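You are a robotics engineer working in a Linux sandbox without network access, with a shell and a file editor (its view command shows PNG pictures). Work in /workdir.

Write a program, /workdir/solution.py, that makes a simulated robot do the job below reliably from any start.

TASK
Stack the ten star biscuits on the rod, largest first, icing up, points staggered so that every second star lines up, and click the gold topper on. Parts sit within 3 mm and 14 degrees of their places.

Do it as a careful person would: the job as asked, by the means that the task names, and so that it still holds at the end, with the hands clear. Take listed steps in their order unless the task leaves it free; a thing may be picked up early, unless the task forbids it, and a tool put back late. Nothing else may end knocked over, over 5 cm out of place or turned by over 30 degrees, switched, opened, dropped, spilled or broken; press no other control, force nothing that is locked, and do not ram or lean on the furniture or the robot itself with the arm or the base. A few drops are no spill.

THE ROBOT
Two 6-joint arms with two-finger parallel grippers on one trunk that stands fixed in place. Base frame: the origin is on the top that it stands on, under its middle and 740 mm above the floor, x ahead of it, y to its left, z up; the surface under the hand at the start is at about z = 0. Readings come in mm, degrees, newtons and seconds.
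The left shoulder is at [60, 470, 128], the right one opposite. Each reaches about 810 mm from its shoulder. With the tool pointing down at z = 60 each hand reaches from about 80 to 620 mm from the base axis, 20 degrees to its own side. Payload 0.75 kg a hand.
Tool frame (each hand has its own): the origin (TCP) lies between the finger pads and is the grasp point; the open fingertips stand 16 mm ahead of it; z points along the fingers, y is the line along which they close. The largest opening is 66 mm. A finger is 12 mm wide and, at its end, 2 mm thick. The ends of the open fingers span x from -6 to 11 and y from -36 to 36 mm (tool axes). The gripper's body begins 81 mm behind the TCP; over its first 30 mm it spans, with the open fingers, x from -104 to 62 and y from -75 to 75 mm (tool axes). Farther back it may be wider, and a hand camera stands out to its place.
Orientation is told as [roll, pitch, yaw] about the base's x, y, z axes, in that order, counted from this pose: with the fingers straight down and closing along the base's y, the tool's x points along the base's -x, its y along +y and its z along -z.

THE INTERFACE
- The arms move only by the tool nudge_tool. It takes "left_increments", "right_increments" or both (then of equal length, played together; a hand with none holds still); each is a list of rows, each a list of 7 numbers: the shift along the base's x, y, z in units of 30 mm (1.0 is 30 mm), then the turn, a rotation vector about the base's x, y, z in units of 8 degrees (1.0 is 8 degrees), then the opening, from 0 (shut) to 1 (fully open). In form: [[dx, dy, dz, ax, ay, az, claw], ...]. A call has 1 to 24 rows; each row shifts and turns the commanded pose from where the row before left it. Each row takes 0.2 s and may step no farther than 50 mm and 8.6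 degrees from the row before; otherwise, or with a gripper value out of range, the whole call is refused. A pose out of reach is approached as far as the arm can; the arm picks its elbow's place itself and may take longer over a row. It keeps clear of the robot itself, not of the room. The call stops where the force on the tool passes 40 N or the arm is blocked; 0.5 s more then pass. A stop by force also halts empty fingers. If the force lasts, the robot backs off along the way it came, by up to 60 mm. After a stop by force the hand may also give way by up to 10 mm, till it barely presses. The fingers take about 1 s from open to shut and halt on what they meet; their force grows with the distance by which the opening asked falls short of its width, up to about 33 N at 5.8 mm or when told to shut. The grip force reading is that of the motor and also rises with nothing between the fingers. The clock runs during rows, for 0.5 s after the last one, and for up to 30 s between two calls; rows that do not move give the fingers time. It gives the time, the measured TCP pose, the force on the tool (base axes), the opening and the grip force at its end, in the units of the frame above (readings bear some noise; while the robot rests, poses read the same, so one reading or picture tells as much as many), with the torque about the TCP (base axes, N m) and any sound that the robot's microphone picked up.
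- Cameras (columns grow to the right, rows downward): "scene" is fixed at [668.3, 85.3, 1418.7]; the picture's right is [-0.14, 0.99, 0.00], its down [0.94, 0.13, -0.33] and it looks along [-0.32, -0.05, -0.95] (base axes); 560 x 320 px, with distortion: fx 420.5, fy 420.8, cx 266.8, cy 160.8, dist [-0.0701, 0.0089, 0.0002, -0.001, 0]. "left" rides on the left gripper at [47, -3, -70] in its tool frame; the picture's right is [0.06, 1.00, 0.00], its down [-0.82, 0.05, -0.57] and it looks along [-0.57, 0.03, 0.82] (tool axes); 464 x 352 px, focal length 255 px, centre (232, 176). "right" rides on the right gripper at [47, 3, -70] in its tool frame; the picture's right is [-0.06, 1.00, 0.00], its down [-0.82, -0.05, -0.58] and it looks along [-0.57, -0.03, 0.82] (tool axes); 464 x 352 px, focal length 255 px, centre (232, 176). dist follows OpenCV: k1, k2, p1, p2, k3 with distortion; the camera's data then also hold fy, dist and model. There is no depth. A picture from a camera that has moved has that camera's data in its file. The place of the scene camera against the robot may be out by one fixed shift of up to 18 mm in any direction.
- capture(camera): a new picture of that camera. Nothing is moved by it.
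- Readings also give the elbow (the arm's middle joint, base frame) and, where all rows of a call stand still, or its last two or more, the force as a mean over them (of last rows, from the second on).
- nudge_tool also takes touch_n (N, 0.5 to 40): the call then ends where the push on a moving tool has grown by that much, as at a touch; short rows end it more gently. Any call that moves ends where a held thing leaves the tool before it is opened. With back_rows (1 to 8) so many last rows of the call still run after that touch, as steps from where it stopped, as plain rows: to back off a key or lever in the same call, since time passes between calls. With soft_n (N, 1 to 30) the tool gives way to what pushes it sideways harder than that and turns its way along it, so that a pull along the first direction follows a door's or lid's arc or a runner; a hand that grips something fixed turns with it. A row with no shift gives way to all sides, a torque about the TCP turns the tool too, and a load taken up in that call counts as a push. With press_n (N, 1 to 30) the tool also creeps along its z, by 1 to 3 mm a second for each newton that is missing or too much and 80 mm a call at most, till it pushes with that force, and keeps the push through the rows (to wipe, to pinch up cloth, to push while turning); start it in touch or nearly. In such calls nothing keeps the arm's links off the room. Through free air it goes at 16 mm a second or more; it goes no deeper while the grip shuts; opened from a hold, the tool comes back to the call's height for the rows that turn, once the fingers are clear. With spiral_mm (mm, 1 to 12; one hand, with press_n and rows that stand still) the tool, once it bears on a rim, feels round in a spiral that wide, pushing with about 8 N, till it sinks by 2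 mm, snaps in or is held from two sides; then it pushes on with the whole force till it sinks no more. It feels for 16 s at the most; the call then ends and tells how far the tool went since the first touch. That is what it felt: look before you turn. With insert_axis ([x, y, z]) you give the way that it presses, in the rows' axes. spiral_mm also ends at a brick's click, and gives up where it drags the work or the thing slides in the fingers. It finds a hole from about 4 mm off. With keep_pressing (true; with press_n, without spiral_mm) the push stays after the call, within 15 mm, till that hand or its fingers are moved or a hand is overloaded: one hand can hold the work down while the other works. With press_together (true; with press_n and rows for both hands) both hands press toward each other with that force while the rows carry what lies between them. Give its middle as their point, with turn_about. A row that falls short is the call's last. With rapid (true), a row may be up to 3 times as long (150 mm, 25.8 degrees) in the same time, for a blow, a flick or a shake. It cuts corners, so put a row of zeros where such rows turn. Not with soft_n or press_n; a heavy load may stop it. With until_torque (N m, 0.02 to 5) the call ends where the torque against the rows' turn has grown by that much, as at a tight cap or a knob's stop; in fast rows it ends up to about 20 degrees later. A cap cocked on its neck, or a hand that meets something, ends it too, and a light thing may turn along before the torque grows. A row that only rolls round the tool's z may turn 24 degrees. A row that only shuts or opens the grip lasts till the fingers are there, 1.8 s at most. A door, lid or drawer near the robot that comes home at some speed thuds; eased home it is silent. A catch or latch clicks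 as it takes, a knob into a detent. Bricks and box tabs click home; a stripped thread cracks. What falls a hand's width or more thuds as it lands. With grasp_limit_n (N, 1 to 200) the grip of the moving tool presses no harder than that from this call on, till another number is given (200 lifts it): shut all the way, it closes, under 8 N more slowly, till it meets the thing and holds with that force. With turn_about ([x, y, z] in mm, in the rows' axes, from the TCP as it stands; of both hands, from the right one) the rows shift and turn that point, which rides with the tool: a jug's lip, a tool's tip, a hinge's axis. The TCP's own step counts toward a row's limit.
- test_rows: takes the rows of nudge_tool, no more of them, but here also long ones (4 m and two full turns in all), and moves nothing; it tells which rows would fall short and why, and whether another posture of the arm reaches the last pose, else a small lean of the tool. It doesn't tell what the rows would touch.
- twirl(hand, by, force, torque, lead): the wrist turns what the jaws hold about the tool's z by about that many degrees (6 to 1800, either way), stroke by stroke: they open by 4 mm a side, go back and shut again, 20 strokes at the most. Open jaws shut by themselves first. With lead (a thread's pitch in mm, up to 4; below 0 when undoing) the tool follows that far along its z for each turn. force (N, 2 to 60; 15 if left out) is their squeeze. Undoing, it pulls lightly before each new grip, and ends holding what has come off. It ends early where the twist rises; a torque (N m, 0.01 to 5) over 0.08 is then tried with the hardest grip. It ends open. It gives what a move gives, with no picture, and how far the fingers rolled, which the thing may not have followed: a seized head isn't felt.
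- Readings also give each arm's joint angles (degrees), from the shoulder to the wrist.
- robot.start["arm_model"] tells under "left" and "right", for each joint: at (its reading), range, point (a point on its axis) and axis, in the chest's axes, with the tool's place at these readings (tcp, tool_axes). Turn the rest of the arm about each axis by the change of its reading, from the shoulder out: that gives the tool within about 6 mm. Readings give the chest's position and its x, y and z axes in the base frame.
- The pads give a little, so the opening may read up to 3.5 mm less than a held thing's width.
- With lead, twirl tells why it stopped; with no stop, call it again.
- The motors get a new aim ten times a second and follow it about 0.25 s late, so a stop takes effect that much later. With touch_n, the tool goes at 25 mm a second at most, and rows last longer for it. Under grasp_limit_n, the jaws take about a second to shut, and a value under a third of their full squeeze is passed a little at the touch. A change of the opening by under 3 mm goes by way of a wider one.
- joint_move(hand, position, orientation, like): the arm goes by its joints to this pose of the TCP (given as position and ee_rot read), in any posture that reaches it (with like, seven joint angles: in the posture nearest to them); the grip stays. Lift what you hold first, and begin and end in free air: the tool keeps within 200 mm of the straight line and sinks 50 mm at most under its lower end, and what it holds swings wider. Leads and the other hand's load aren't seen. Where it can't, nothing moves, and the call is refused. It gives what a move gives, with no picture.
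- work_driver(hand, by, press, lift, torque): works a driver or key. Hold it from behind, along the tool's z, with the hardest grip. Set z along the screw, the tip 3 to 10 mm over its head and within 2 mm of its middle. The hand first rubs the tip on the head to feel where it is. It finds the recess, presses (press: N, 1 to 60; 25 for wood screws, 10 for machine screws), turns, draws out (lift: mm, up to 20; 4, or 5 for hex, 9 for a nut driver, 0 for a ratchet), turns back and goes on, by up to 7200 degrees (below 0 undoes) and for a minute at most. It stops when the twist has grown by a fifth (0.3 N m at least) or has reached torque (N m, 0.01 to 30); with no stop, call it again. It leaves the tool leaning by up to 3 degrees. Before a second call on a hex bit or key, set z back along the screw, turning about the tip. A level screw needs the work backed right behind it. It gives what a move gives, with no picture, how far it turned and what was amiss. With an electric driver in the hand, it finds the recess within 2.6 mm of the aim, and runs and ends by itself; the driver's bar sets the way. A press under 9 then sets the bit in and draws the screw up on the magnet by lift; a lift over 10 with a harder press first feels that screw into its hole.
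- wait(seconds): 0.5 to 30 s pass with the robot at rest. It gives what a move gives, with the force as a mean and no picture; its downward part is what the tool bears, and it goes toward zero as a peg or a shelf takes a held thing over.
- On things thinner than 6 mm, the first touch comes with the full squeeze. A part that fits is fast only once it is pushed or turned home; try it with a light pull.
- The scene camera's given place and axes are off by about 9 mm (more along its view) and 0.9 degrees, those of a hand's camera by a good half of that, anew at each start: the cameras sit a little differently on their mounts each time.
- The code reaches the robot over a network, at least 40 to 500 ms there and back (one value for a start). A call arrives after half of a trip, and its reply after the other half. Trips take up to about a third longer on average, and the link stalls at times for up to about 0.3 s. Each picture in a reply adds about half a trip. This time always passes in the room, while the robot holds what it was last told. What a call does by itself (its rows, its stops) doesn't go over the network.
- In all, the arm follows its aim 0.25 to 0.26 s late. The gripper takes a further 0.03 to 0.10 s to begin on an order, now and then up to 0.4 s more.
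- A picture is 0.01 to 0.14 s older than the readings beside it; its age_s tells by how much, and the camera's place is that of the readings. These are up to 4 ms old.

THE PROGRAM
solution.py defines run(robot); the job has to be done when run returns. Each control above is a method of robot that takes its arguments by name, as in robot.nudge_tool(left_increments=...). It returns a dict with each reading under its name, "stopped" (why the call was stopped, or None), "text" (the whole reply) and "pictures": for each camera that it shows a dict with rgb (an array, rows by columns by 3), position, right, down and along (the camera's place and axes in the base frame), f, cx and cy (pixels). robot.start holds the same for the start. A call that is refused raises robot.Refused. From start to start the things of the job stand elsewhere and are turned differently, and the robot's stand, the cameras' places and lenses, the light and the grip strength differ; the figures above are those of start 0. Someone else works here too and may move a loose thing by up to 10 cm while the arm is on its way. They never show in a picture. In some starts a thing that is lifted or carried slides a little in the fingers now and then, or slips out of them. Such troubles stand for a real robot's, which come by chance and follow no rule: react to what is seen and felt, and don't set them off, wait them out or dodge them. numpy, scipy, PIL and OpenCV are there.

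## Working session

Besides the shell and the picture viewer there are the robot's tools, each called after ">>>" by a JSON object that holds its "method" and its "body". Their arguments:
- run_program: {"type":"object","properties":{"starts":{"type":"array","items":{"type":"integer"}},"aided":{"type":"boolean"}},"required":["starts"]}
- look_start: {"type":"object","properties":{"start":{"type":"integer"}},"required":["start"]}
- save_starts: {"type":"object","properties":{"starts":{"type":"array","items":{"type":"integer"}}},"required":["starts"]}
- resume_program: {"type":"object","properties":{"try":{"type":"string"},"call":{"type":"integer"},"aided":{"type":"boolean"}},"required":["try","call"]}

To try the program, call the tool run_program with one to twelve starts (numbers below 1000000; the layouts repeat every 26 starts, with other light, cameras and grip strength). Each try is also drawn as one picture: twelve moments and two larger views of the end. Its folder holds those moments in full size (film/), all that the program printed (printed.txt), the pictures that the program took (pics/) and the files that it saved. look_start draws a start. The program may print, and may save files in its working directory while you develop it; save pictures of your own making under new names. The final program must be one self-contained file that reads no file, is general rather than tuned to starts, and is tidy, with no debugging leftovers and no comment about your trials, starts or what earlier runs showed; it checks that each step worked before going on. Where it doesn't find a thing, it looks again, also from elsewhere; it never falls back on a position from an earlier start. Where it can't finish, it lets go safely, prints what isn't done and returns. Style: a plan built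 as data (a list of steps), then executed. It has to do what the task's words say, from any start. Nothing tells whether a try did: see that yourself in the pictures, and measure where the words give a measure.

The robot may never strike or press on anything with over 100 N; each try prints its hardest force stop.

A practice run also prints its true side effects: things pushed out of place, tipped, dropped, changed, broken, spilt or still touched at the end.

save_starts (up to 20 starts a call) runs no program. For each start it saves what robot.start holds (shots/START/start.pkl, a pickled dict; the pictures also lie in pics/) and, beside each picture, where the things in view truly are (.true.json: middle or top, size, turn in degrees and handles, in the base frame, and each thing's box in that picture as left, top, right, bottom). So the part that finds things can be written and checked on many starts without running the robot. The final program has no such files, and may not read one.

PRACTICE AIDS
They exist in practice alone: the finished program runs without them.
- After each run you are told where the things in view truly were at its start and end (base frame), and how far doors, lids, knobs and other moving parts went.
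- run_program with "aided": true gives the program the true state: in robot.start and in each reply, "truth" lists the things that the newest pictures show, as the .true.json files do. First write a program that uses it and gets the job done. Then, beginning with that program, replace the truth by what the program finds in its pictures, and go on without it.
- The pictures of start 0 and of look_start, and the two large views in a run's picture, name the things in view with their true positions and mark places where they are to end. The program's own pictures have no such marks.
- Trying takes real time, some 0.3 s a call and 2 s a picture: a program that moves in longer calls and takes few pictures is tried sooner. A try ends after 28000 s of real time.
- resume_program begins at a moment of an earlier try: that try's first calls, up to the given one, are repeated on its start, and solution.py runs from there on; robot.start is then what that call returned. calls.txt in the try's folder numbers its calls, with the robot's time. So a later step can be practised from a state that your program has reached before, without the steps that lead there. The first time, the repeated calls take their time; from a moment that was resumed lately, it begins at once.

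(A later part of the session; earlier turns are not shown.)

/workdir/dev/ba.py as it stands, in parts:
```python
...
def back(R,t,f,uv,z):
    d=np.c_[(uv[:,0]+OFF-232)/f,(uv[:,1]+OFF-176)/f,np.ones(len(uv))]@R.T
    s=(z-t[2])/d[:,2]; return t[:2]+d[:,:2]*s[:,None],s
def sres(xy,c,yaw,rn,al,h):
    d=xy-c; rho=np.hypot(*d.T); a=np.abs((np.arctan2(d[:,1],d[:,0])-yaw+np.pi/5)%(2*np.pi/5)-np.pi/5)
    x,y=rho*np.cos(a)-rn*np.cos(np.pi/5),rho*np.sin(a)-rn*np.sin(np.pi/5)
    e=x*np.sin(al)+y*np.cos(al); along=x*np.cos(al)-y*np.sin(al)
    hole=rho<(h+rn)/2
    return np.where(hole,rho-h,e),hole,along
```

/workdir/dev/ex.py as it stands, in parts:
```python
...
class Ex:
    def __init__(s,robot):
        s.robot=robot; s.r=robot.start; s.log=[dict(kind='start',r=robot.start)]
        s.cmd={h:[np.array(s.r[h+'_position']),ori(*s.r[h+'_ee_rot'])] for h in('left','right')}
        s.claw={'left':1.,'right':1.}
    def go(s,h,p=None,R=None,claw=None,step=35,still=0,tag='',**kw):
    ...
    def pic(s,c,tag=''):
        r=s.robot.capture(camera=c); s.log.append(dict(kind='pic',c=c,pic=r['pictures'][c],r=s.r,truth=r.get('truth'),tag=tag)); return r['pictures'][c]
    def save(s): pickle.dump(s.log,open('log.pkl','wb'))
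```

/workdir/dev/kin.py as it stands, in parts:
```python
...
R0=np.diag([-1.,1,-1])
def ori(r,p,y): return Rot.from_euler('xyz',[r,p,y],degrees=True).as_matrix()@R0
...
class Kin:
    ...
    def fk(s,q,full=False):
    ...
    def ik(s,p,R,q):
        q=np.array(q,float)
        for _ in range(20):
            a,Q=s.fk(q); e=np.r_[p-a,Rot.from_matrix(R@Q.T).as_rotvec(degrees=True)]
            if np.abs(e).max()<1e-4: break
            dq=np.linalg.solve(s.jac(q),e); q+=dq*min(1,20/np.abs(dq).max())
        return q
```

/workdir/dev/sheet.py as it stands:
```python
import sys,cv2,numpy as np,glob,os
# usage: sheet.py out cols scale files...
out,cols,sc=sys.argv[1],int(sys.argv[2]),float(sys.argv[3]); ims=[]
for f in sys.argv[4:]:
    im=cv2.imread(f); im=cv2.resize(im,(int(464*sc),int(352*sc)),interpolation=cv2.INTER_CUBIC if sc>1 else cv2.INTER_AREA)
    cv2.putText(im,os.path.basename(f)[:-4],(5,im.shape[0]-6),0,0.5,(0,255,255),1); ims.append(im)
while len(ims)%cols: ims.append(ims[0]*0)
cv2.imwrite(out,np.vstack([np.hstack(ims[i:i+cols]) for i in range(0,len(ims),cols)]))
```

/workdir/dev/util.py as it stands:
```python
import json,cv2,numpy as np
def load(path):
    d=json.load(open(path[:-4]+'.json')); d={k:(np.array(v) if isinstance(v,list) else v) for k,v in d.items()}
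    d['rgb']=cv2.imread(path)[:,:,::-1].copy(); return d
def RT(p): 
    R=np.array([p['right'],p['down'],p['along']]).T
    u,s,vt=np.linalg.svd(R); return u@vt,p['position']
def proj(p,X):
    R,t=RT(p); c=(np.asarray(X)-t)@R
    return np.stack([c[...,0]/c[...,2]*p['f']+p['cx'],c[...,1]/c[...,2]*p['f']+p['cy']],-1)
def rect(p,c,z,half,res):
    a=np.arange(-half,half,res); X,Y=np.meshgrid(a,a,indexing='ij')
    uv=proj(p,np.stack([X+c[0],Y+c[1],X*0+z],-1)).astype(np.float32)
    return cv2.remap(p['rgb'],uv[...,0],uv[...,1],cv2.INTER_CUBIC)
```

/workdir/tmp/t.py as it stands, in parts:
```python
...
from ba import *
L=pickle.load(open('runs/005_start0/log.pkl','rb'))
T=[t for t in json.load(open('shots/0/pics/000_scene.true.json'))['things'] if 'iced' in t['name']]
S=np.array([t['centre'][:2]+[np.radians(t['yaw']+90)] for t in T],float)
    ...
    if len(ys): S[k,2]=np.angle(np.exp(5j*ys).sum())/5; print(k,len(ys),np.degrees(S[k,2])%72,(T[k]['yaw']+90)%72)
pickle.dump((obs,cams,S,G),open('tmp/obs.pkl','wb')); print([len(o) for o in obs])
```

```bash
cd /workdir; cat > tmp/t2.py <<'E'
import sys; sys.path.insert(0,'dev')
from ba import *
L=pickle.load(open('runs/005_start0/log.pkl','rb'))
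pics=[e for e in L if e['kind']=='pic']
T=[t for t in json.load(open('shots/0/pics/000_scene.true.json'))['things'] if 'iced' in t['name']]
obs,cams,S,G=pickle.load(open('tmp/obs.pkl','rb'))
S[:,2]=[np.radians(t['yaw']+90) for t in T]; S0=S.copy(); Rs=65-40/9*np.arange(10)
N=len(obs); C=np.zeros((N,6))
def cam(i,v): R,t,f=cams[i]; return Rot.from_rotvec(v[:3]).as_matrix()@R,t+v[3:],f
def res_img(i,v,S,G,fs=1):
    R,t,f=cam(i,v); out=[]
    for k,pts,_ in obs[i]:
        xy,s=back(R,t,f*fs,pts,12); e,hole,al=sres(xy,S[k,:2],S[k,2],*G[k])
        ok=hole|(al<(Rs[k]*.5955/np.cos(.459)-15))
        out.append(e*f/s*ok)
    return np.concatenate(out)
for i in range(N):
    def r0(v):
        R,t,f=cam(i,v); o=[v[:3]*20,v[3:]/10]
        for k,pts,x in obs[i]:
            R1,t1,_=cams[i]
            for a in range(5):
                A=x[2]+a*2*np.pi/5; B=A+np.angle(np.exp(5j*(S[k,2]-x[2])))/5
                P=np.r_[x[:2]+G[k,0]*x[3]*np.array([np.cos(A),np.sin(A)]),12]; Q=np.r_[S[k,:2]+G[k,0]*np.array([np.cos(B),np.sin(B)]),12]
                a1=(P-t1)@R1; a2=(Q-t)@R; o.append((a1[:2]/a1[2]-a2[:2]/a2[2])*f)
        return np.concatenate(o)
    C[i]=least_squares(r0,C[i]).x
sizes=[sum(len(p) for _,p,_ in o) for o in obs]
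def unpack(x): return x[:6*N].reshape(N,6),x[6*N:6*N+30].reshape(10,3),x[6*N+30:6*N+60].reshape(10,3),x[-2],x[-1]
def res(x):
    C,S,G,fs,off=unpack(x)
    pr=(S[:,:2]-S0[:,:2]+off*Rs[:,None]*np.c_[np.cos(S0[:,2]),np.sin(S0[:,2])])/.3
    return np.concatenate([res_img(i,C[i],S,G,fs)/.2 for i in range(N)]+[pr.ravel(),(S[:,2]-S0[:,2])/.005])
x=np.r_[C.ravel(),S.ravel(),G.ravel(),1,0]
for it in range(12):
    r=res(x); Jm=np.zeros((len(r),len(x))); rows=np.repeat(np.arange(N),sizes)
    for j in range(6):
        d=np.zeros(len(x)); d[j:6*N:6]=1e-5; dr=(res(x+d)-r)/1e-5; Jm[np.arange(len(rows)),rows*6+j]=dr[:len(rows)]
    for j in range(6*N,len(x)):
        d=np.zeros(len(x)); d[j]=1e-5; Jm[:,j]=(res(x+d)-r)/1e-5
    Jm[np.abs(Jm).max(1)>1e5]=0
    w=1/(1+(r/(8 if it<4 else 2))**2); w[len(rows):]=1 if it>0 else 1
    x-=np.linalg.solve(Jm.T@(Jm*w[:,None])+1e-3*np.eye(len(x)),Jm.T@(w*r))
C,S,G,fs,off=unpack(x); print('med px',np.median(np.abs(r[r!=0]))*.2,'fs',fs,'off',off); print(np.c_[S[:,:2]-S0[:,:2],np.degrees(S[:,2]-S0[:,2]),G[:,0],np.degrees(G[:,1]),G[:,2],Rs/2])
pickle.dump(([cam(i,C[i]) for i in range(N)],S,G),open('tmp/ba.pkl','wb'))
for i,e in enumerate(pics):
    h=e['c']; p=np.array(e['r'][h+'_position']); R,t,f=cams[i]; dR=Rot.from_rotvec(C[i,:3]).as_matrix()
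    if i<14 or 14<i<30 or i>42: print(i,e['tag'],len(obs[i]),p,e['r'][h+'_ee_rot'],'rot',np.degrees(C[i,:3]),'dTCP',dR@(p-t)+t+C[i,3:]-p)
E
time python3 tmp/t2.py
```

```text
med px 0.07089822307046585 fs 1.0012282477462793 off 0.0803320559541045
[[ 5.24  0.03  0.38 30.14 24.66  5.03 32.5 ]
 [ 3.55 -3.43  0.47 27.79 24.67  5.64 30.28]
 [-3.92 -1.87  0.55 25.59 24.74  5.53 28.06]
 [ 4.03 -0.79  0.05 23.16 24.91  5.46 25.83]
 [-1.    3.86 -0.37 20.86 24.75  5.68 23.61]
 [ 3.68 -0.16  0.16 18.46 24.87  5.64 21.39]
 [ 2.21 -1.17 -0.11 16.35 25.67  5.34 19.17]
 [ 0.04  2.97 -0.29 13.88 25.96  5.64 16.94]
 [-2.18 -1.14  0.45 11.7  27.69  5.61 14.72]
 [ 0.6   1.9   0.04  9.62 40.28  5.48 12.5 ]]
0  4 [ 397.9 -190.6  135.7] [0.5, -0.5, -0.2] rot [ 0.36  2.   -4.13] dTCP [-1.65 -2.4   9.89]
1 ax0 4 [ 398.7 -191.8  134. ] [0.4, -0.3, -0.2] rot [ 0.33  2.06 -4.16] dTCP [-1.57 -2.35  9.88]
2 ax0 4 [ 401.9 -192.3  132.2] [0.2, -0.1, -0.2] rot [ 0.31  2.06 -4.16] dTCP [-1.05 -2.   10.2 ]
3 ax0 2 [ 406.5 -192.5  132.2] [0.3, -0.1, -0.2] rot [ 0.22  2.24 -4.18] dTCP [-0.74 -1.97 10.47]
4 ax0 3 [ 410.3 -192.3  132.4] [0.2, -0.1, -0.2] rot [ 0.33  2.09 -4.16] dTCP [-1.02 -1.84 10.12]
5 ax0 3 [ 410.5 -192.2  132.4] [0.2, -0.1, -0.2] rot [ 0.25  2.23 -4.17] dTCP [-0.68 -1.75 10.23]
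6 ax0 4 [ 407.  -192.8  127.9] [-0.1, 0.4, -0.2] rot [ 0.34  2.01 -4.15] dTCP [-1.06 -2.29 10.18]
7 ax0 3 [ 403.  -192.2  123.6] [-0.4, 0.8, -0.2] rot [ 0.3   2.01 -4.17] dTCP [-0.9  -2.17 10.18]
8 ax0 3 [ 399.  -192.1  121.1] [-0.6, 1.0, -0.1] rot [ 0.29  1.98 -4.17] dTCP [-1.12 -2.12 10.1 ]
9 ax0 4 [ 394.5 -192.1  121.3] [-0.7, 1.1, -0.1] rot [ 0.26  1.99 -4.18] dTCP [-0.88 -2.12 10.12]
10 ax0 4 [ 390.7 -192.1  121.8] [-0.7, 1.1, -0.2] rot [ 0.26  1.96 -4.19] dTCP [-0.95 -2.04 10.08]
11 ax0 4 [ 386.9 -192.7  121.6] [-0.7, 1.0, -0.2] rot [ 0.27  1.94 -4.18] dTCP [-1.15 -2.01 10.1 ]
12 ax0 5 [ 386.8 -192.7  121.9] [-0.7, 1.0, -0.2] rot [ 0.27  1.96 -4.17] dTCP [-1.12 -1.93 10.18]
13 ax0 4 [ 390.7 -192.5  126.1] [-0.2, 0.5, -0.2] rot [ 0.3   2.01 -4.17] dTCP [-1.1  -2.24 10.02]
15 ax1 4 [ 397.5 -191.   132.6] [0.3, -0.1, -0.2] rot [ 0.31  2.04 -4.17] dTCP [-1.54 -2.09 10.1 ]
16 ax1 4 [ 397.6 -188.1  132.5] [0.3, -0.1, -0.1] rot [ 0.34  1.99 -4.15] dTCP [-1.4  -2.4  10.22]
17 ax1 4 [ 398.4 -184.1  132.1] [0.3, -0.1, -0.2] rot [ 0.33  2.04 -4.15] dTCP [-1.23 -2.38 10.23]
18 ax1 4 [ 398.1 -180.4  132.5] [0.3, -0.1, -0.2] rot [ 0.34  2.01 -4.13] dTCP [-1.24 -2.43 10.26]
19 ax1 4 [ 398.3 -180.4  132.6] [0.3, -0.1, -0.2] rot [ 0.33  2.04 -4.13] dTCP [-1.14 -2.4  10.29]
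20 ax1 4 [ 398.8 -184.1  129.6] [0.1, 0.2, -0.2] rot [ 0.34  2.01 -4.14] dTCP [-1.08 -2.23 10.22]
21 ax1 4 [ 399.4 -188.2  126.8] [-0.2, 0.5, -0.2] rot [ 0.3   2.   -4.15] dTCP [-1.14 -2.3  10.17]
22 ax1 3 [ 398.7 -190.9  123.7] [-0.4, 0.8, -0.2] rot [ 0.34  1.99 -4.17] dTCP [-1.11 -2.42 10.27]
23 ax1 3 [ 398.2 -195.8  121.7] [-0.6, 1.1, -0.2] rot [ 0.3   1.98 -4.19] dTCP [-1.22 -2.13 10.09]
24 ax1 3 [ 398.7 -200.4  121.8] [-0.6, 1.1, -0.3] rot [ 0.29  1.99 -4.19] dTCP [-1.05 -1.98 10.15]
25 ax1 2 [ 398.9 -204.5  121.6] [-0.6, 1.1, -0.2] rot [ 0.38  1.96 -4.18] dTCP [-1.06 -2.28 10.07]
26 ax1 3 [ 398.4 -204.   121.9] [-0.6, 1.1, -0.2] rot [ 0.31  1.97 -4.2 ] dTCP [-1.1  -2.08 10.1 ]
27 ax1 3 [ 397.7 -200.2  124.3] [-0.4, 0.8, -0.2] rot [ 0.32  1.97 -4.17] dTCP [-1.13 -2.14 10.2 ]
28 ax1 3 [ 397.8 -196.6  127.6] [-0.1, 0.4, -0.2] rot [ 0.31  2.01 -4.17] dTCP [-1.31 -2.09 10.02]
29 ax2 3 [ 398.  -193.7  131.5] [0.1, 0.2, -0.2] rot [ 0.35  2.   -4.16] dTCP [-0.96 -2.24 10.27]
43 big 4 [ 399.3 -190.5  188.4] [-0.8, 1.4, 0.0] rot [ 0.32  1.93 -3.83] dTCP [-0.9  -2.47 10.14]
44 big 3 [ 300.5 -190.8  156.2] [-0.5, 0.7, -0.2] rot [-0.13  2.01 -4.12] dTCP [-0.84 -2.66 10.28]
45 big 2 [ 396.  -300.5  106. ] [0.5, -0.1, -0.2] rot [ 0.74  1.84 -4.34] dTCP [-1.36 -0.56  8.97]
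46 big 4 [ 395.9 -301.9  103.7] [1.2, 0.0, 45.1] rot [ 0.92  1.71 -4.39] dTCP [-2.34 -2.14  9.7 ]
47 big 3 [ 395.9 -303.2  103.5] [1.8, -0.3, 89.7] rot [ 1.17  1.74 -4.42] dTCP [-1.67 -4.02  9.6 ]
48 big 3 [ 456.  -300.4  102.2] [1.9, -1.2, 135.0] rot [ 1.37  1.91 -4.3 ] dTCP [ 0.36 -4.53  9.74]
49 big 4 [ 399.1 -302.4   95.4] [1.7, 1.3, 45.3] rot [ 0.88  1.63 -4.41] dTCP [-2.43 -2.28  9.55]
50 big 2 [ 398.3 -302.    95.6] [-0.8, 0.0, -44.8] rot [ 0.43  2.08 -4.49] dTCP [0.13 0.56 9.06]
51 big 3 [ 397.1 -204.   102.3] [0.3, -1.5, -90.1] rot [ 0.2   2.55 -4.3 ] dTCP [ 2.39 -1.53  9.53]
52 big 3 [ 399.  -104.5  101. ] [0.2, -0.2, -0.4] rot [-0.01  1.97 -4.16] dTCP [-0.74 -2.71 10.66]
53 big 3 [ 399.1 -103.    86.4] [-0.8, -13.8, 0.3] rot [ 0.72  1.89 -4.52] dTCP [-1.96 -4.35  8.45]
54 big 2 [ 447.5 -101.7   99.7] [-0.1, 14.9, -0.3] rot [-0.28  1.84 -3.16] dTCP [ 1.81 -3.58 12.44]
55 big 3 [ 399.  -103.7   86.1] [13.9, 1.1, -0.5] rot [ 0.22  2.83 -4.02] dTCP [-0.1  -4.35 11.29]
56 big 4 [ 398.3 -103.8  101.5] [-14.7, 0.0, 0.1] rot [-0.1   1.19 -3.98] dTCP [-0.45 -1.05 10.28]
57 big 4 [332.   -2.6 200.5] [-0.1, -0.3, -0.1] rot [-0.48  1.88 -3.13] dTCP [ 0.85 -5.49 11.26]
58 big 4 [331.3  -1.2 200. ] [0.0, -0.2, 3.0] rot [-0.46  1.87 -3.13] dTCP [ 0.8  -5.44 11.13]
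59 big 3 [328.3  -1.7  81.7] [-1.4, 0.7, 3.2] rot [-0.53  1.96 -4.  ] dTCP [ 0.49 -3.33 11.51]
60 claw 3 [ 329.3 -247.6  197.4] [-0.7, -1.0, -55.9] rot [ 0.22  2.33 -4.  ] dTCP [ 0.92 -1.08  9.47]
61 claw 3 [ 329.2 -247.8  197.5] [-0.7, -1.0, -56.1] rot [ 0.16  2.51 -4.04] dTCP [ 1.26 -0.63  9.97]
62 claw 3 [ 329.  -248.   197.6] [-0.7, -1.0, -56.1] rot [ 0.19  2.44 -4.03] dTCP [ 0.96 -0.79  9.83]
63 claw 3 [ 329.1 -248.1  197.7] [-0.7, -1.0, -56.1] rot [ 0.13  2.52 -4.06] dTCP [ 1.32 -0.49  9.95]
64 claw 3 [ 329.1 -248.3  197.8] [-0.7, -0.9, -56.1] rot [ 0.27  2.29 -4.  ] dTCP [ 0.56 -1.    9.46]
65 big 2 [329.  251.4 170.1] [-1.1, -0.6, 0.0] rot [ 1.23  0.69 -1.23] dTCP [4.6  3.59 3.05]
66 big 2 [329.9 329.2 161.7] [-0.3, 0.7, 0.0] rot [ 1.19  1.06 -1.25] dTCP [4.01 2.57 3.09]
67 big 2 [328.7 103.6 164.4] [-0.6, -0.2, -0.1] rot [ 1.36  0.07 -1.2 ] dTCP [4.94 3.6  2.04]
68 big 1 [330.  100.7 109.1] [-1.0, -0.5, -0.1] rot [ 1.37  0.12 -1.32] dTCP [4.93 4.04 1.77]
69 big 2 [381.4  -8.1 114.3] [-0.2, 0.1, -0.1] rot [ 2.27  0.91 -0.91] dTCP [ 2.85  6.66 -3.79]
70 big 4 [378.5  -8.5 115.6] [-1.2, 0.3, -59.9] rot [ 1.6   0.24 -0.82] dTCP [2.76 4.29 0.93]
real	1m10.813s
user	1m6.749s
sys	0m3.737s
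```

```bash
cd /workdir; cat > tmp/t3.py <<'E'
import sys; sys.path.insert(0,'dev')
from ba import *
L=pickle.load(open('runs/005_start0/log.pkl','rb'))
pics=[e for e in L if e['kind']=='pic']
cams,S,G=pickle.load(open('tmp/ba.pkl','rb')); obs=pickle.load(open('tmp/obs.pkl','rb'))[0]
h='right'; k=Kin(L[0]['r'],h); D=[]
for i,e in enumerate(pics):
    if e['c']!=h or (i<43 and i%6) : continue
    r=e['r']; p=np.array(r[h+'_position']); R=ori(*r[h+'_ee_rot']); q=np.array(r[h+'_joint angles'])[J]
    Rc,tc=RT(e['pic']); pf,Rf=k.fk(q)
    D.append((i,q,p,R,Rc,tc,cams[i]))
    if i in(0,43,47,51,54,57): print(i,'fk-read',pf-p,Rot.from_matrix(Rf@R.T).as_rotvec(degrees=True),'cam in tool',(tc-p)@R,Rot.from_matrix(R.T@Rc).as_rotvec(degrees=True))
def grav(q):
    p,R,A,P=k.fk(q,True); z=np.array([0,0,-9.81])
    pts=[(P[1]+P[2])/2,(P[2]+P[4])/2,P[4]+(p-P[4])*.5+R[:,0]*-20]; m=[.8,.9,.75]; first=[1,2,5]
    return np.array([sum(mi*np.cross(c-P[j],z)@A[j]/1000 for mi,c,f in zip(m,pts,first) if j<=f) for j in range(6)])
def res(x,mode):
    out=[]
    for i,q,p,R,Rc,tc,(Rt,tt,f) in D:
        g=grav(q); dq=x[:6]+(x[12:18]*g if mode>=1 else 0)+(x[18:24]*np.sign(g) if mode==2 else 0)+(x[18:24]*(q-k.q0)/100 if mode==3 else 0)
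        p1,R1=k.fk(q); p2,R2=k.fk(q+dq); dR=R2@R1.T
        pt=p+p2-p1; Rr=dR@R
        Rm=Rr@Rot.from_rotvec(x[6:9],degrees=True).as_matrix()@R.T@Rc; tm=pt+Rr@((tc-p)@R+x[9:12])
        w=Rot.from_matrix(Rm@Rt.T).as_rotvec(); g=tt+Rt[:,2]*(tt[2]/-Rt[2,2])*.8
        out.append(np.r_[tm-tt+np.cross(w,g-tt),np.degrees(w)*2])
    return np.r_[np.concatenate(out),x[:6]/10,x[6:9]/2,x[9:12]/20,x[12:]/10]
for mode in range(4):
    r=least_squares(res,np.zeros(24),args=(mode,)); e=r.fun[:-24].reshape(-1,6); print(mode,r.x.reshape(4,6),'rms',e.std(0),np.abs(e).max(0))
    if mode==1: print(np.c_[[d[0] for d in D],e,[grav(d[1]) for d in D]])
E
time python3 tmp/t3.py
```

```text
0 fk-read [ 0.05 -0.46 -0.29] [-0.04  0.06  0.02] cam in tool [ 46.8    3.05 -70.39] [-26.87 -28.52  90.23]
43 fk-read [ 0.29 -0.29 -0.45] [-0.05  0.06 -0.07] cam in tool [ 46.93   3.02 -70.22] [-26.89 -28.58  90.24]
47 fk-read [0.22 0.16 0.3 ] [-0.03 -0.13  0.07] cam in tool [ 46.93   2.36 -70.31] [-26.76 -28.55  90.21]
51 fk-read [-0.14  0.11  0.09] [0.05 0.06 0.04] cam in tool [ 47.58   3.08 -70.15] [-26.83 -28.53  90.2 ]
54 fk-read [ 0.    0.01 -0.38] [-0.02  0.08  0.03] cam in tool [ 46.23   3.14 -69.45] [-26.93 -28.52  90.3 ]
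57 fk-read [ 0.23  0.06 -0.1 ] [-0.04  0.02  0.02] cam in tool [ 46.94   3.3  -70.05] [-26.84 -28.53  90.2 ]
0 [[-1.07  0.05 -0.67  1.66  1.71  2.71]
 [ 0.27 -0.04  0.04  1.15  2.02 -6.89]
 [ 0.    0.    0.    0.    0.    0.  ]
 [ 0.    0.    0.    0.    0.    0.  ]] rms [0.6  0.54 0.63 0.3  0.27 0.1 ] [1.25 1.57 1.39 0.65 1.01 0.28]
1 [[-1.08  0.94 -1.19  1.73  1.83  2.72]
 [ 0.16 -0.18  0.02  1.47  1.58 -7.93]
 [-0.   -0.09  0.09 -0.29  0.82  2.52]
 [ 0.    0.    0.    0.    0.    0.  ]] rms [0.43 0.46 0.28 0.22 0.29 0.09] [0.95 1.53 0.68 0.82 0.97 0.25]
[[ 0.    0.29 -0.    0.05 -0.28  0.02 -0.04  0.    6.44  3.57  0.09  0.12  0.  ]
 [ 6.   -0.05 -0.01 -0.03 -0.23 -0.09  0.    0.    6.63  3.56  0.09  0.11 -0.  ]
 [12.    0.15 -0.03 -0.08 -0.31 -0.05 -0.07  0.    6.38  3.51  0.09  0.1  -0.  ]
 [18.    0.1  -0.06 -0.19 -0.32 -0.02 -0.    0.    6.6   3.57  0.09  0.11  0.  ]
 [24.    0.06  0.04  0.03 -0.21 -0.13 -0.01  0.    6.47  3.52  0.09  0.1  -0.  ]
 [30.    0.02 -0.04 -0.2  -0.23 -0.09 -0.    0.    6.47  3.56  0.09  0.11 -0.  ]
 [36.    0.02 -0.02 -0.1  -0.21 -0.11  0.    0.    6.48  3.57  0.09  0.12  0.  ]
 [42.    0.    0.28 -0.02 -0.26 -0.06  0.02  0.    6.48  3.54  0.09  0.11 -0.  ]
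 [43.   -0.63 -0.02  0.1  -0.27  0.04  0.04  0.    6.55  3.62  0.09  0.09 -0.  ]
 [44.   -0.51  1.53 -0.55 -0.29  0.05 -0.06  0.    5.12  3.52  0.11  0.08 -0.  ]
 [45.   -0.69 -0.61  0.57 -0.32  0.17 -0.15  0.    5.37  3.41  0.06  0.14  0.  ]
 [46.   -0.37 -0.05 -0.16 -0.31  0.35 -0.06  0.    5.41  3.4  -0.06  0.13  0.  ]
 [47.   -0.31  0.68 -0.03 -0.44  0.28 -0.04  0.    5.37  3.32 -0.13  0.05  0.  ]
 [48.   -0.48 -0.15  0.06 -0.36 -0.21 -0.08  0.    6.35  3.28 -0.14 -0.08  0.  ]
 [49.    0.    0.18  0.19 -0.31  0.38 -0.09  0.    5.55  3.36 -0.06  0.11  0.  ]
 [50.   -0.08 -0.86  0.52  0.07 -0.29  0.06  0.    5.39  3.28  0.13  0.04 -0.  ]
 [51.    0.14 -0.03 -0.04  0.13 -0.97 -0.12  0.    6.21  3.25  0.12 -0.1   0.  ]
 [52.    0.6  -0.25 -0.14  0.03 -0.06  0.12  0.    7.66  3.57  0.11  0.1   0.  ]
 [53.    0.78 -0.42 -0.15 -0.82 -0.24 -0.25  0.    7.28  3.55  0.24  0.17 -0.  ]
 [54.    0.2  -0.7   0.68  0.05 -0.29  0.01  0.    9.    3.48 -0.03 -0.04 -0.  ]
 [55.    0.62  0.2  -0.46 -0.15 -0.18  0.1   0.    7.24  3.57 -0.04  0.21  0.04]
 [56.    0.28 -0.27 -0.14  0.19 -0.14 -0.02  0.    8.25  3.47  0.23 -0.05 -0.04]
 [57.    0.23  0.31 -0.13  0.14 -0.34  0.09  0.    8.68  3.28  0.12  0.07 -0.  ]
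 [58.    0.18  0.09  0.    0.09 -0.32  0.11  0.    8.69  3.28  0.11  0.08 -0.  ]
 [59.    0.95  0.26 -0.27  0.25 -0.33  0.16  0.    8.54  3.58  0.12  0.06 -0.  ]
 [60.   -0.72  0.72  0.42 -0.31 -0.3   0.03  0.    4.58  3.48  0.16 -0.03 -0.  ]
 [61.   -0.53  0.47 -0.07 -0.18 -0.65  0.11  0.    4.57  3.49  0.16 -0.03 -0.  ]
 [62.   -0.43  0.54  0.07 -0.25 -0.51  0.1   0.    4.56  3.49  0.16 -0.03 -0.  ]
 [63.   -0.52  0.42 -0.09 -0.13 -0.67  0.15  0.    4.56  3.49  0.16 -0.03 -0.  ]
 [64.   -0.5   0.53  0.44 -0.39 -0.19  0.04  0.    4.55  3.49  0.16 -0.02 -0.  ]]
2 [[-1.08  0.48 -0.64  1.73  1.83  2.72]
 [ 0.15 -0.19  0.02  1.47  1.57 -7.98]
 [ 0.   -0.09  0.11 -0.04  0.48  2.6 ]
 [ 0.    0.48 -0.64 -0.03  0.03 -0.01]] rms [0.43 0.46 0.28 0.22 0.29 0.09] [0.92 1.46 0.69 0.76 0.96 0.27]
3 [[-1.07  1.66 -1.42  1.74  1.65  2.7 ]
 [ 0.13 -0.21  0.04  1.41  1.61 -9.39]
 [-0.   -0.2   0.22 -0.28  0.88  1.04]
 [ 0.11  0.73 -0.11  0.42  0.37 -0.01]] rms [0.37 0.46 0.27 0.2  0.28 0.1 ] [0.73 1.6  0.71 0.74 1.07 0.19]
real	1m4.183s
user	1m1.764s
sys	0m0.328s
```

```bash
cd /workdir; sed -i "s/ori(\*s.r\[h+'_ee_rot'\])\] for/ori(0,0,0)] for/" dev/ex.py; cat > solution.py <<'E'
import sys; sys.path.insert(0,'/workdir/dev')
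from ex import *
def run(robot):
    e=Ex(robot)
    e.go('left',[450,140,120],ori(0,0,-33))
    e.go('right',[330,-200,220],ori(0,0,57))
    e.go('right',[360,0,150],ori(0,-60,57),still=2); e.pic('right')
    e.go('left',claw=0,still=5); e.pic('right')
    e.go('left',None,ori(0,0,-123),claw=1,still=3); e.pic('right')
    e.go('left',None,ori(0,0,57),claw=1,still=3); e.pic('right')
    e.go('left',[420,110,170],ori(0,0,-33),claw=1,still=3); e.pic('right')
    e.go('left',[400,300,200],ori(0,0,0))
    e.go('right',[330,-100,220],ori(0,0,57))
    e.go('right',[275,-42,70],ori(0,0,0),still=2); e.pic('right')
    e.go('right',[275,-42,120],ori(0,0,0))
    e.go('right',[310,-70,80],ori(0,-30,60),still=2); e.pic('right')
    e.go('right',[310,-70,230],ori(0,0,60))
    e.go('right',[190,-110,190],ori(0,-30,70),still=2); e.pic('right')
    e.go('right',[200,-87,200],ori(0,0,70),still=2); e.pic('right')
    e.save()
E
```

```text
(no output)
```

>>> {"method": "run_program", "body": {"starts": [0]}}

```text
start 0: the program ran to its end; ended at 40 s after 25 calls; force stops 0; side effects: none; picture: runs/006_start0/film.png
truly, at the start (base frame, mm): biscuit tree stand middle [200.0, -87.0, 77.0], turned -86.0 degrees; iced star biscuit middle [484.0, -401.0, 6.0], turned 91.0 degrees; iced star biscuit middle [317.0, 77.0, 6.0], turned 42.0 degrees; iced star biscuit middle [341.0, 425.0, 6.0], turned -68.0 degrees; iced star biscuit middle [461.0, -251.0, 6.0], turned 82.0 degrees; iced star biscuit middle [315.0, 236.0, 6.0], turned -167.0 degrees; iced star biscuit middle [342.0, -280.0, 6.0], turned 93.0 degrees; iced star biscuit middle [522.0, -59.0, 6.0], turned 62.0 degrees; iced star biscuit middle [344.0, -176.0, 6.0], turned 177.0 degrees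; iced star biscuit middle [419.0, -45.0, 6.0], turned -62.0 degrees; iced star biscuit middle [458.0, -142.0, 6.0], turned 166.0 degrees; star topper middle [305.0, -42.0, 23.0], turned 88.0 degrees
truly, at the end (base frame, mm): biscuit tree stand middle [200.0, -87.0, 77.0], turned -86.0 degrees; iced star biscuit middle [484.0, -401.0, 6.0], turned 91.0 degrees; iced star biscuit middle [317.0, 77.0, 6.0], turned 42.0 degrees; iced star biscuit middle [341.0, 425.0, 6.0], turned -68.0 degrees; iced star biscuit middle [461.0, -251.0, 6.0], turned 82.0 degrees; iced star biscuit middle [315.0, 236.0, 6.0], turned -167.0 degrees; iced star biscuit middle [342.0, -280.0, 6.0], turned 93.0 degrees; iced star biscuit middle [522.0, -59.0, 6.0], turned 62.0 degrees; iced star biscuit middle [344.0, -176.0, 6.0], turned 177.0 degrees; iced star biscuit middle [419.0, -45.0, 6.0], turned -62.0 degrees; iced star biscuit middle [458.0, -142.0, 6.0], turned 166.0 degrees; star topper middle [305.0, -42.0, 23.0], turned 88.0 degrees
```

```bash
cd /workdir; python3 dev/sheet.py tmp/a.png 3 1.35 $(ls runs/006_start0/pics/*right.png | tail -n +2)
```

```text
(no output)
```

View /workdir/tmp/a.png

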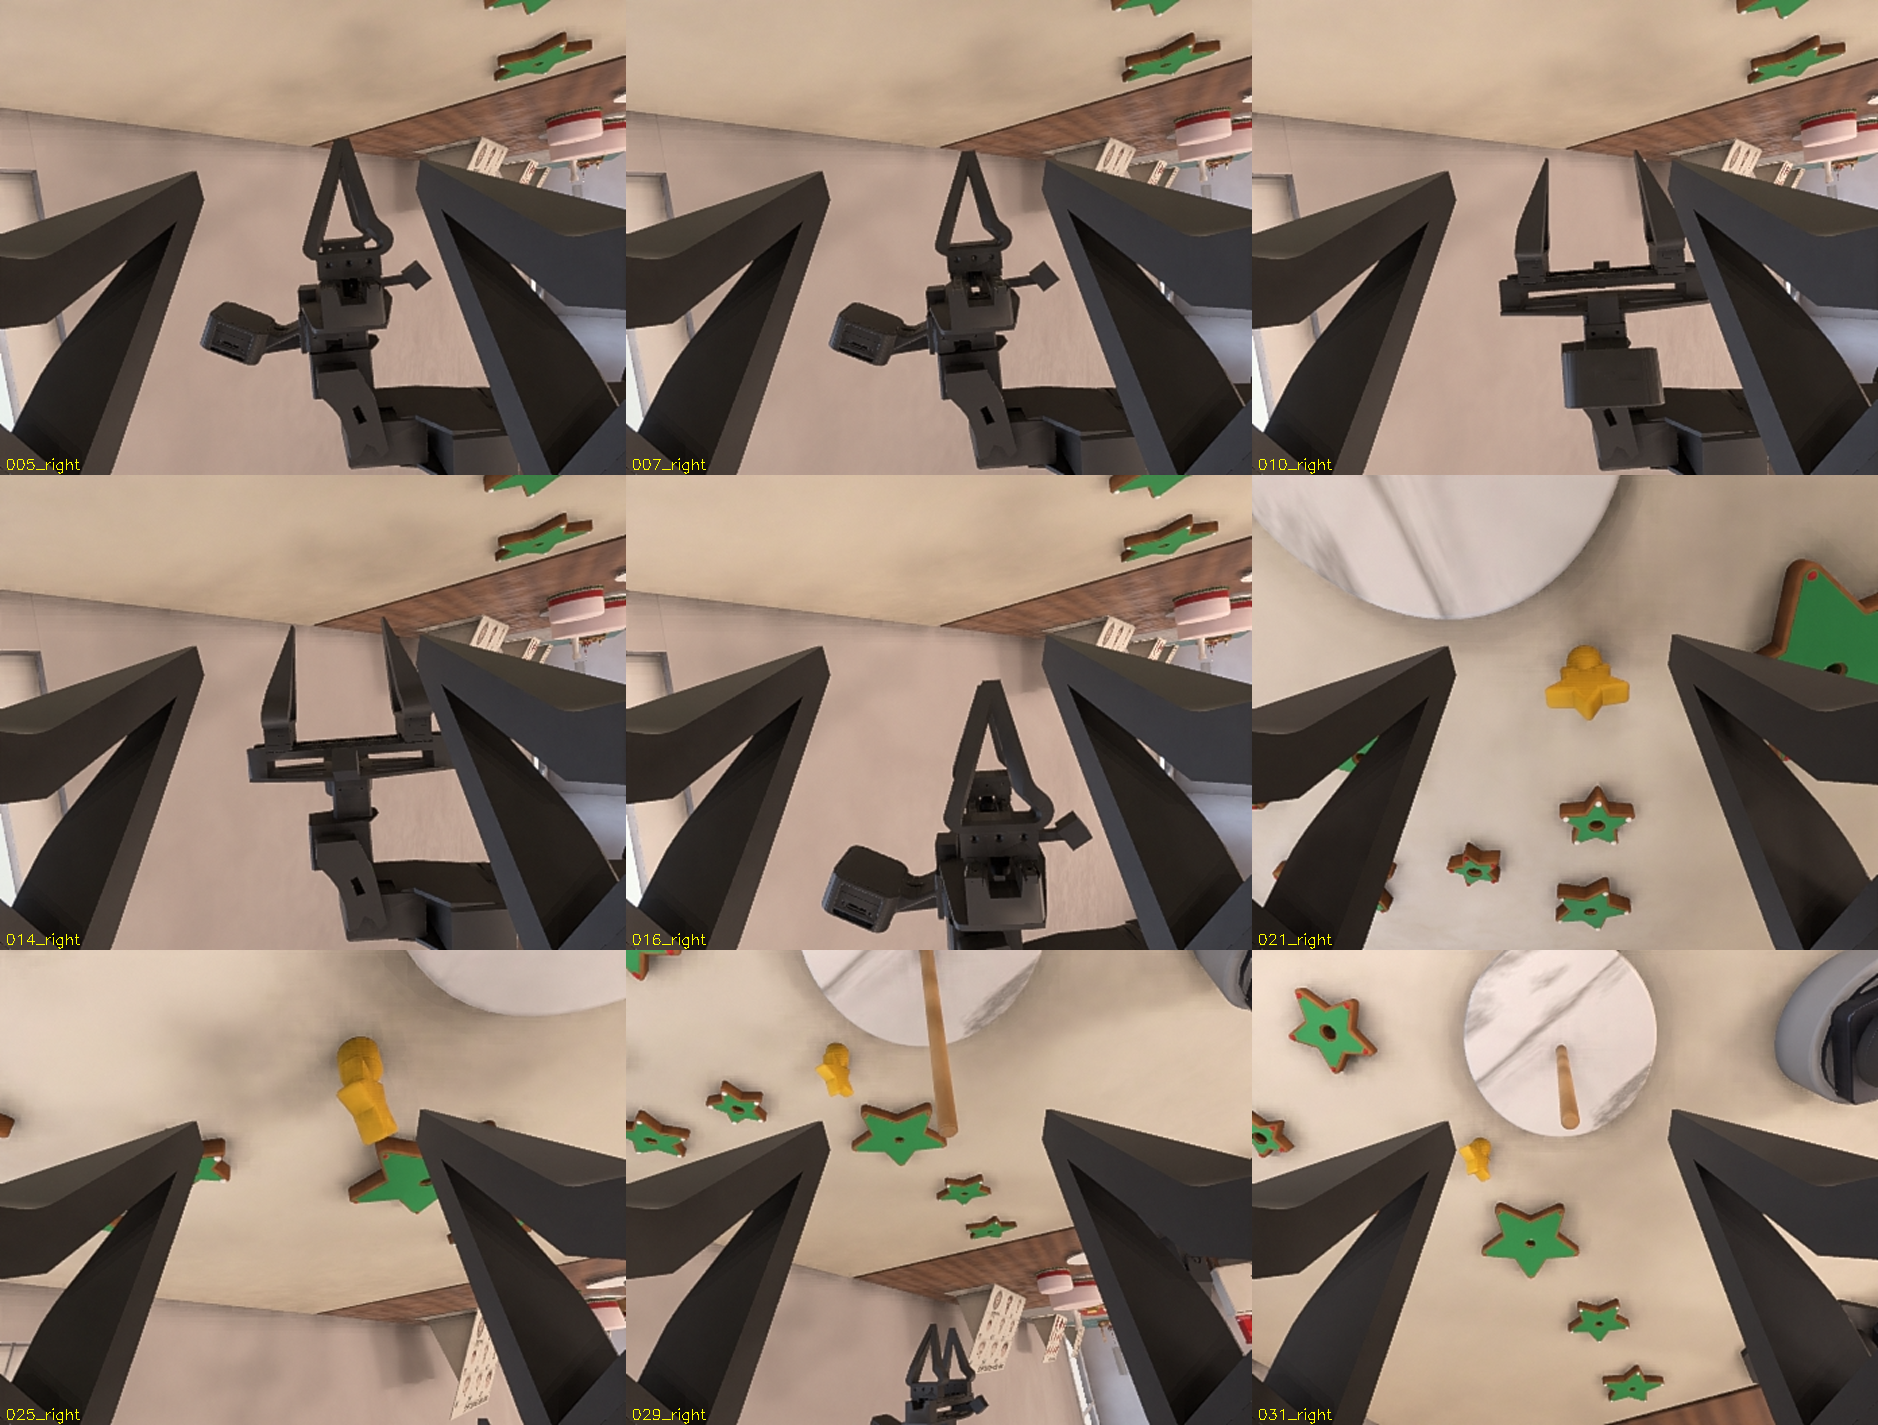

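```bash
cd /workdir; cat > tmp/t.py <<'E'
import sys; sys.path.insert(0,'dev')
from ba import *
L=pickle.load(open('runs/006_start0/log.pkl','rb'))
pics=[e for e in L if e['kind']=='pic']
k={h:Kin(L[0]['r'],h) for h in('left','right')}
def truecam(e):
    r=e['r']; h='right'; p=np.array(r[h+'_position']); R=ori(*r[h+'_ee_rot']); q=np.array(r[h+'_joint angles'])[J]; Rc,tc=RT(e['pic'])
    x=np.array([-1.07,0.05,-0.67,1.66,1.71,2.71,0.27,-0.04,0.04,1.15,2.02,-6.89])
    p1,R1=k[h].fk(q); p2,R2=k[h].fk(q+x[:6]); dR=R2@R1.T; pt=p+p2-p1; Rr=dR@R
    Rm=Rr@Rot.from_rotvec(x[6:9],degrees=True).as_matrix()@R.T@Rc; tm=pt+Rr@((tc-p)@R+x[9:12])
    return dict(e['pic'],right=Rm[:,0],down=Rm[:,1],along=Rm[:,2],position=tm,cx=231.5,cy=175.5)
def plane(pic,o,a,b,ra,rb,res):
    A,B=np.meshgrid(np.arange(*ra,res),np.arange(*rb,res)); uv=proj(pic,o+A[...,None]*a+B[...,None]*b).astype(np.float32)
    im=cv2.remap(pic['rgb'],uv[...,0],uv[...,1],cv2.INTER_CUBIC); im=(255*(im/255.)**.6).astype(np.uint8)
    for v in range(-200,200,10):
        c=(255,255,0) if v%50==0 else (120,120,255)
        for u in range(-200,200,10): cv2.circle(im,(int((u-ra[0])/res),int((v-rb[0])/res)),2 if (u%50==0 and v%50==0) else 1,c,-1)
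    return im
e=pics[1]; p=np.array(e['r']['left_position'])+[4.9,3.6,2]; R=ori(*e['r']['left_ee_rot'])
a=plane(truecam(e),p,R[:,0],R[:,2],(-120,80),(-150,30),.22)
pic=truecam(pics[5]); b=plane(pic,np.array([305,-42,0.]),np.array([0,1,0]),np.array([0,0,-1]),(-30,30),(-52,8),.0733)
pic=truecam(pics[7]); c=plane(pic,np.array([200,-87,0.]),np.array([-.94,.34,0]),np.array([0,0,-1]),(-15,15),(-170,-110),.0733)
H=min(len(a),len(b),len(c)); cv2.imwrite('tmp/a.png',np.hstack([a[:H],b[:H,100:-100],c[:H]])[:,:,::-1])
E
python3 tmp/t.py
```

```text
(no output)
```

View /workdir/tmp/a.png

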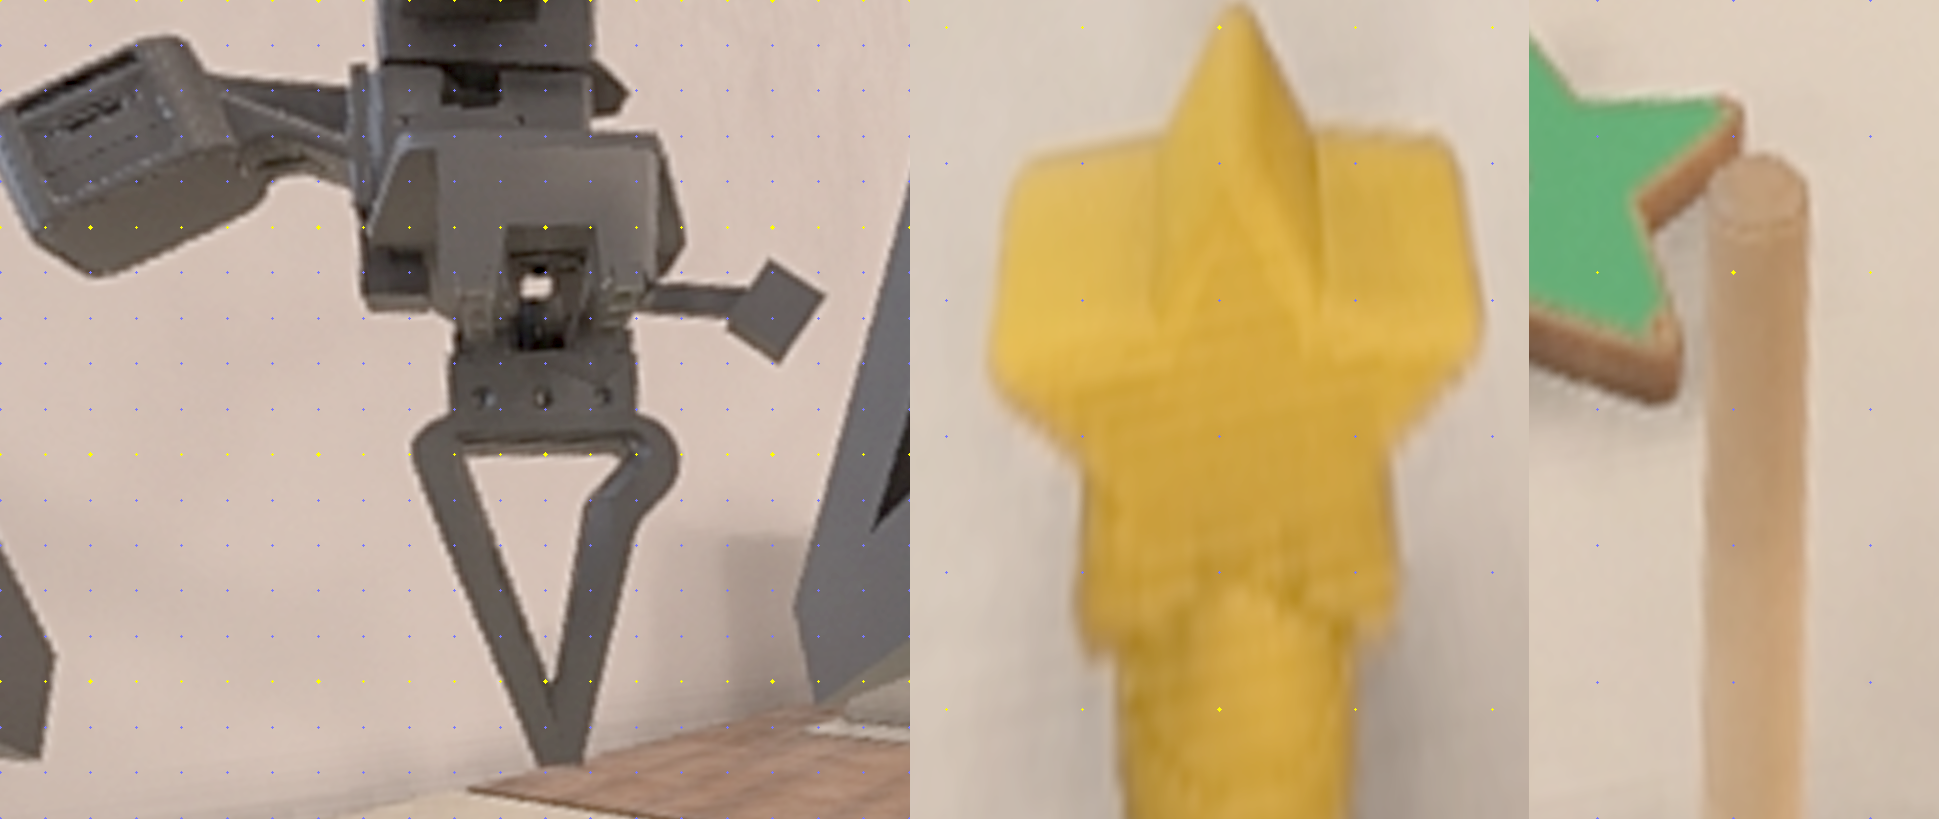

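```bash
cd /workdir
cat > tmp/t.py <<'E'
import sys; sys.path.insert(0,'dev')
from ba import *
L=pickle.load(open('runs/005_start0/log.pkl','rb'))
pics=[e for e in L if e['kind']=='pic']
cams,S,G=pickle.load(open('tmp/ba.pkl','rb'))
h='right'; k=Kin(L[0]['r'],h); A=[]
for i,e in enumerate(pics[:43]):
    r=e['r']; p=np.array(r[h+'_position']); R=ori(*r[h+'_ee_rot']); q=np.array(r[h+'_joint angles'])[J]
    Rc,tc=RT(e['pic']); pf,Rf=k.fk(q)
    if i==0: M=R.T@Rc; m=(tc-p)@R
    Rk=Rc@M.T; pk=tc-Rk@m
    A.append(np.r_[pf-p,pk-p,Rot.from_matrix(Rf@R.T).as_rotvec(degrees=True),Rot.from_matrix(Rk@R.T).as_rotvec(degrees=True),k.ik(pk,Rk,q)-q])
A=np.array(A); np.set_printoptions(precision=3); print(A.mean(0).reshape(-1,3)); print(A.std(0).reshape(-1,3)); print(A[:14,:6])
for s in range(8):
    d=pickle.load(open(f'shots/{s}/start.pkl','rb'))
    for h in('left','right'):
        k=Kin(d,h); Rc,tc=RT(d['pictures'][h]); print(s,h,(tc-k.p0)@k.R0,Rot.from_matrix(k.R0.T@Rc).as_rotvec(degrees=True),k.p0-d[h+'_position'],d[h+'_gripper_width'])
E
python3 tmp/t.py
```

```text
[[ 0.018  0.014 -0.066]
 [-0.084  0.007 -0.145]
 [-0.009  0.027 -0.021]
 [-0.019 -0.024 -0.035]
 [ 0.026 -0.034  0.067]
 [-0.04  -0.066  0.048]]
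[[0.184 0.265 0.285]
 [0.166 0.173 0.145]
 [0.045 0.039 0.055]
 [0.03  0.03  0.029]
 [0.033 0.039 0.056]
 [0.031 0.031 0.033]]
[[ 0.053 -0.461 -0.29  -0.     0.     0.   ]
 [ 0.242 -0.427 -0.12   0.213  0.052 -0.021]
 [ 0.146 -0.365 -0.613 -0.029 -0.031 -0.275]
 [ 0.071 -0.05  -0.119 -0.007  0.129 -0.159]
 [ 0.242 -0.074  0.147 -0.175 -0.195 -0.103]
 [ 0.042 -0.174  0.147 -0.281 -0.2   -0.107]
 [ 0.036  0.622  0.552 -0.252  0.181 -0.366]
 [ 0.128 -0.142  0.281 -0.349  0.143 -0.172]
 [ 0.081  0.426  0.278  0.017  0.055  0.087]
 [-0.08   0.535  0.136 -0.393  0.148  0.022]
 [ 0.294 -0.352 -0.34  -0.077 -0.257 -0.067]
 [ 0.176 -0.103 -0.144 -0.282 -0.2   -0.067]
 [-0.569  0.162 -0.195 -0.241 -0.252 -0.144]
 [ 0.136 -0.084 -0.379 -0.182  0.185  0.054]]
0 left [ 48.735  -3.537 -69.263] [-28.091 -26.475  83.695] [ 0.2 -0.3 -0.1] 66.0
0 right [ 46.881   3.045 -70.112] [-26.866 -28.566  90.257] [0.1 0.  0. ] 65.7
1 left [ 48.588  -3.123 -68.972] [-28.059 -26.482  83.706] [ 0.  -0.1  0.1] 66.2
1 right [ 46.749   3.018 -70.066] [-26.86  -28.564  90.27 ] [ 0.1  0.  -0.1] 65.9
2 left [ 46.956  -1.618 -69.105] [-27.944 -26.446  83.694] [ 0.2  0.1 -0.1] 66.0
2 right [ 47.452   2.399 -70.216] [-26.737 -28.536  90.261] [ 0.  -0.1  0.1] 65.9
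3 left [ 47.922  -3.833 -69.301] [-28.108 -26.446  83.568] [0.  0.1 0. ] 65.8
3 right [ 47.219   3.202 -70.049] [-26.901 -28.499  90.169] [-0.1 -0.1 -0.1] 66.2
4 left [ 48.252  -2.45  -69.269] [-28.133 -26.342  83.591] [-0.1  0.   0.1] 66.0
4 right [ 46.95    2.939 -70.271] [-26.881 -28.436  90.185] [ 0.1  0.1 -0.1] 65.8
5 left [ 48.575  -3.803 -69.097] [-28.092 -26.429  83.725] [ 0.  -0.1 -0.1] 66.1
5 right [ 47.201   3.189 -70.236] [-26.871 -28.509  90.304] [ 0.2 -0.1  0.1] 65.9
6 left [ 46.735  -3.942 -69.511] [-28.138 -26.442  83.637] [0.1 0.3 0. ] 65.9
6 right [ 47.449   3.175 -69.929] [-26.935 -28.563  90.228] [0.1 0.  0. ] 65.9
7 left [ 47.66   -1.677 -69.498] [-28.108 -26.508  83.59 ] [-0.1  0.  -0.1] 66.3
7 right [ 47.174   2.508 -70.259] [-26.907 -28.611  90.175] [-0.1 -0.1  0. ] 66.1
```

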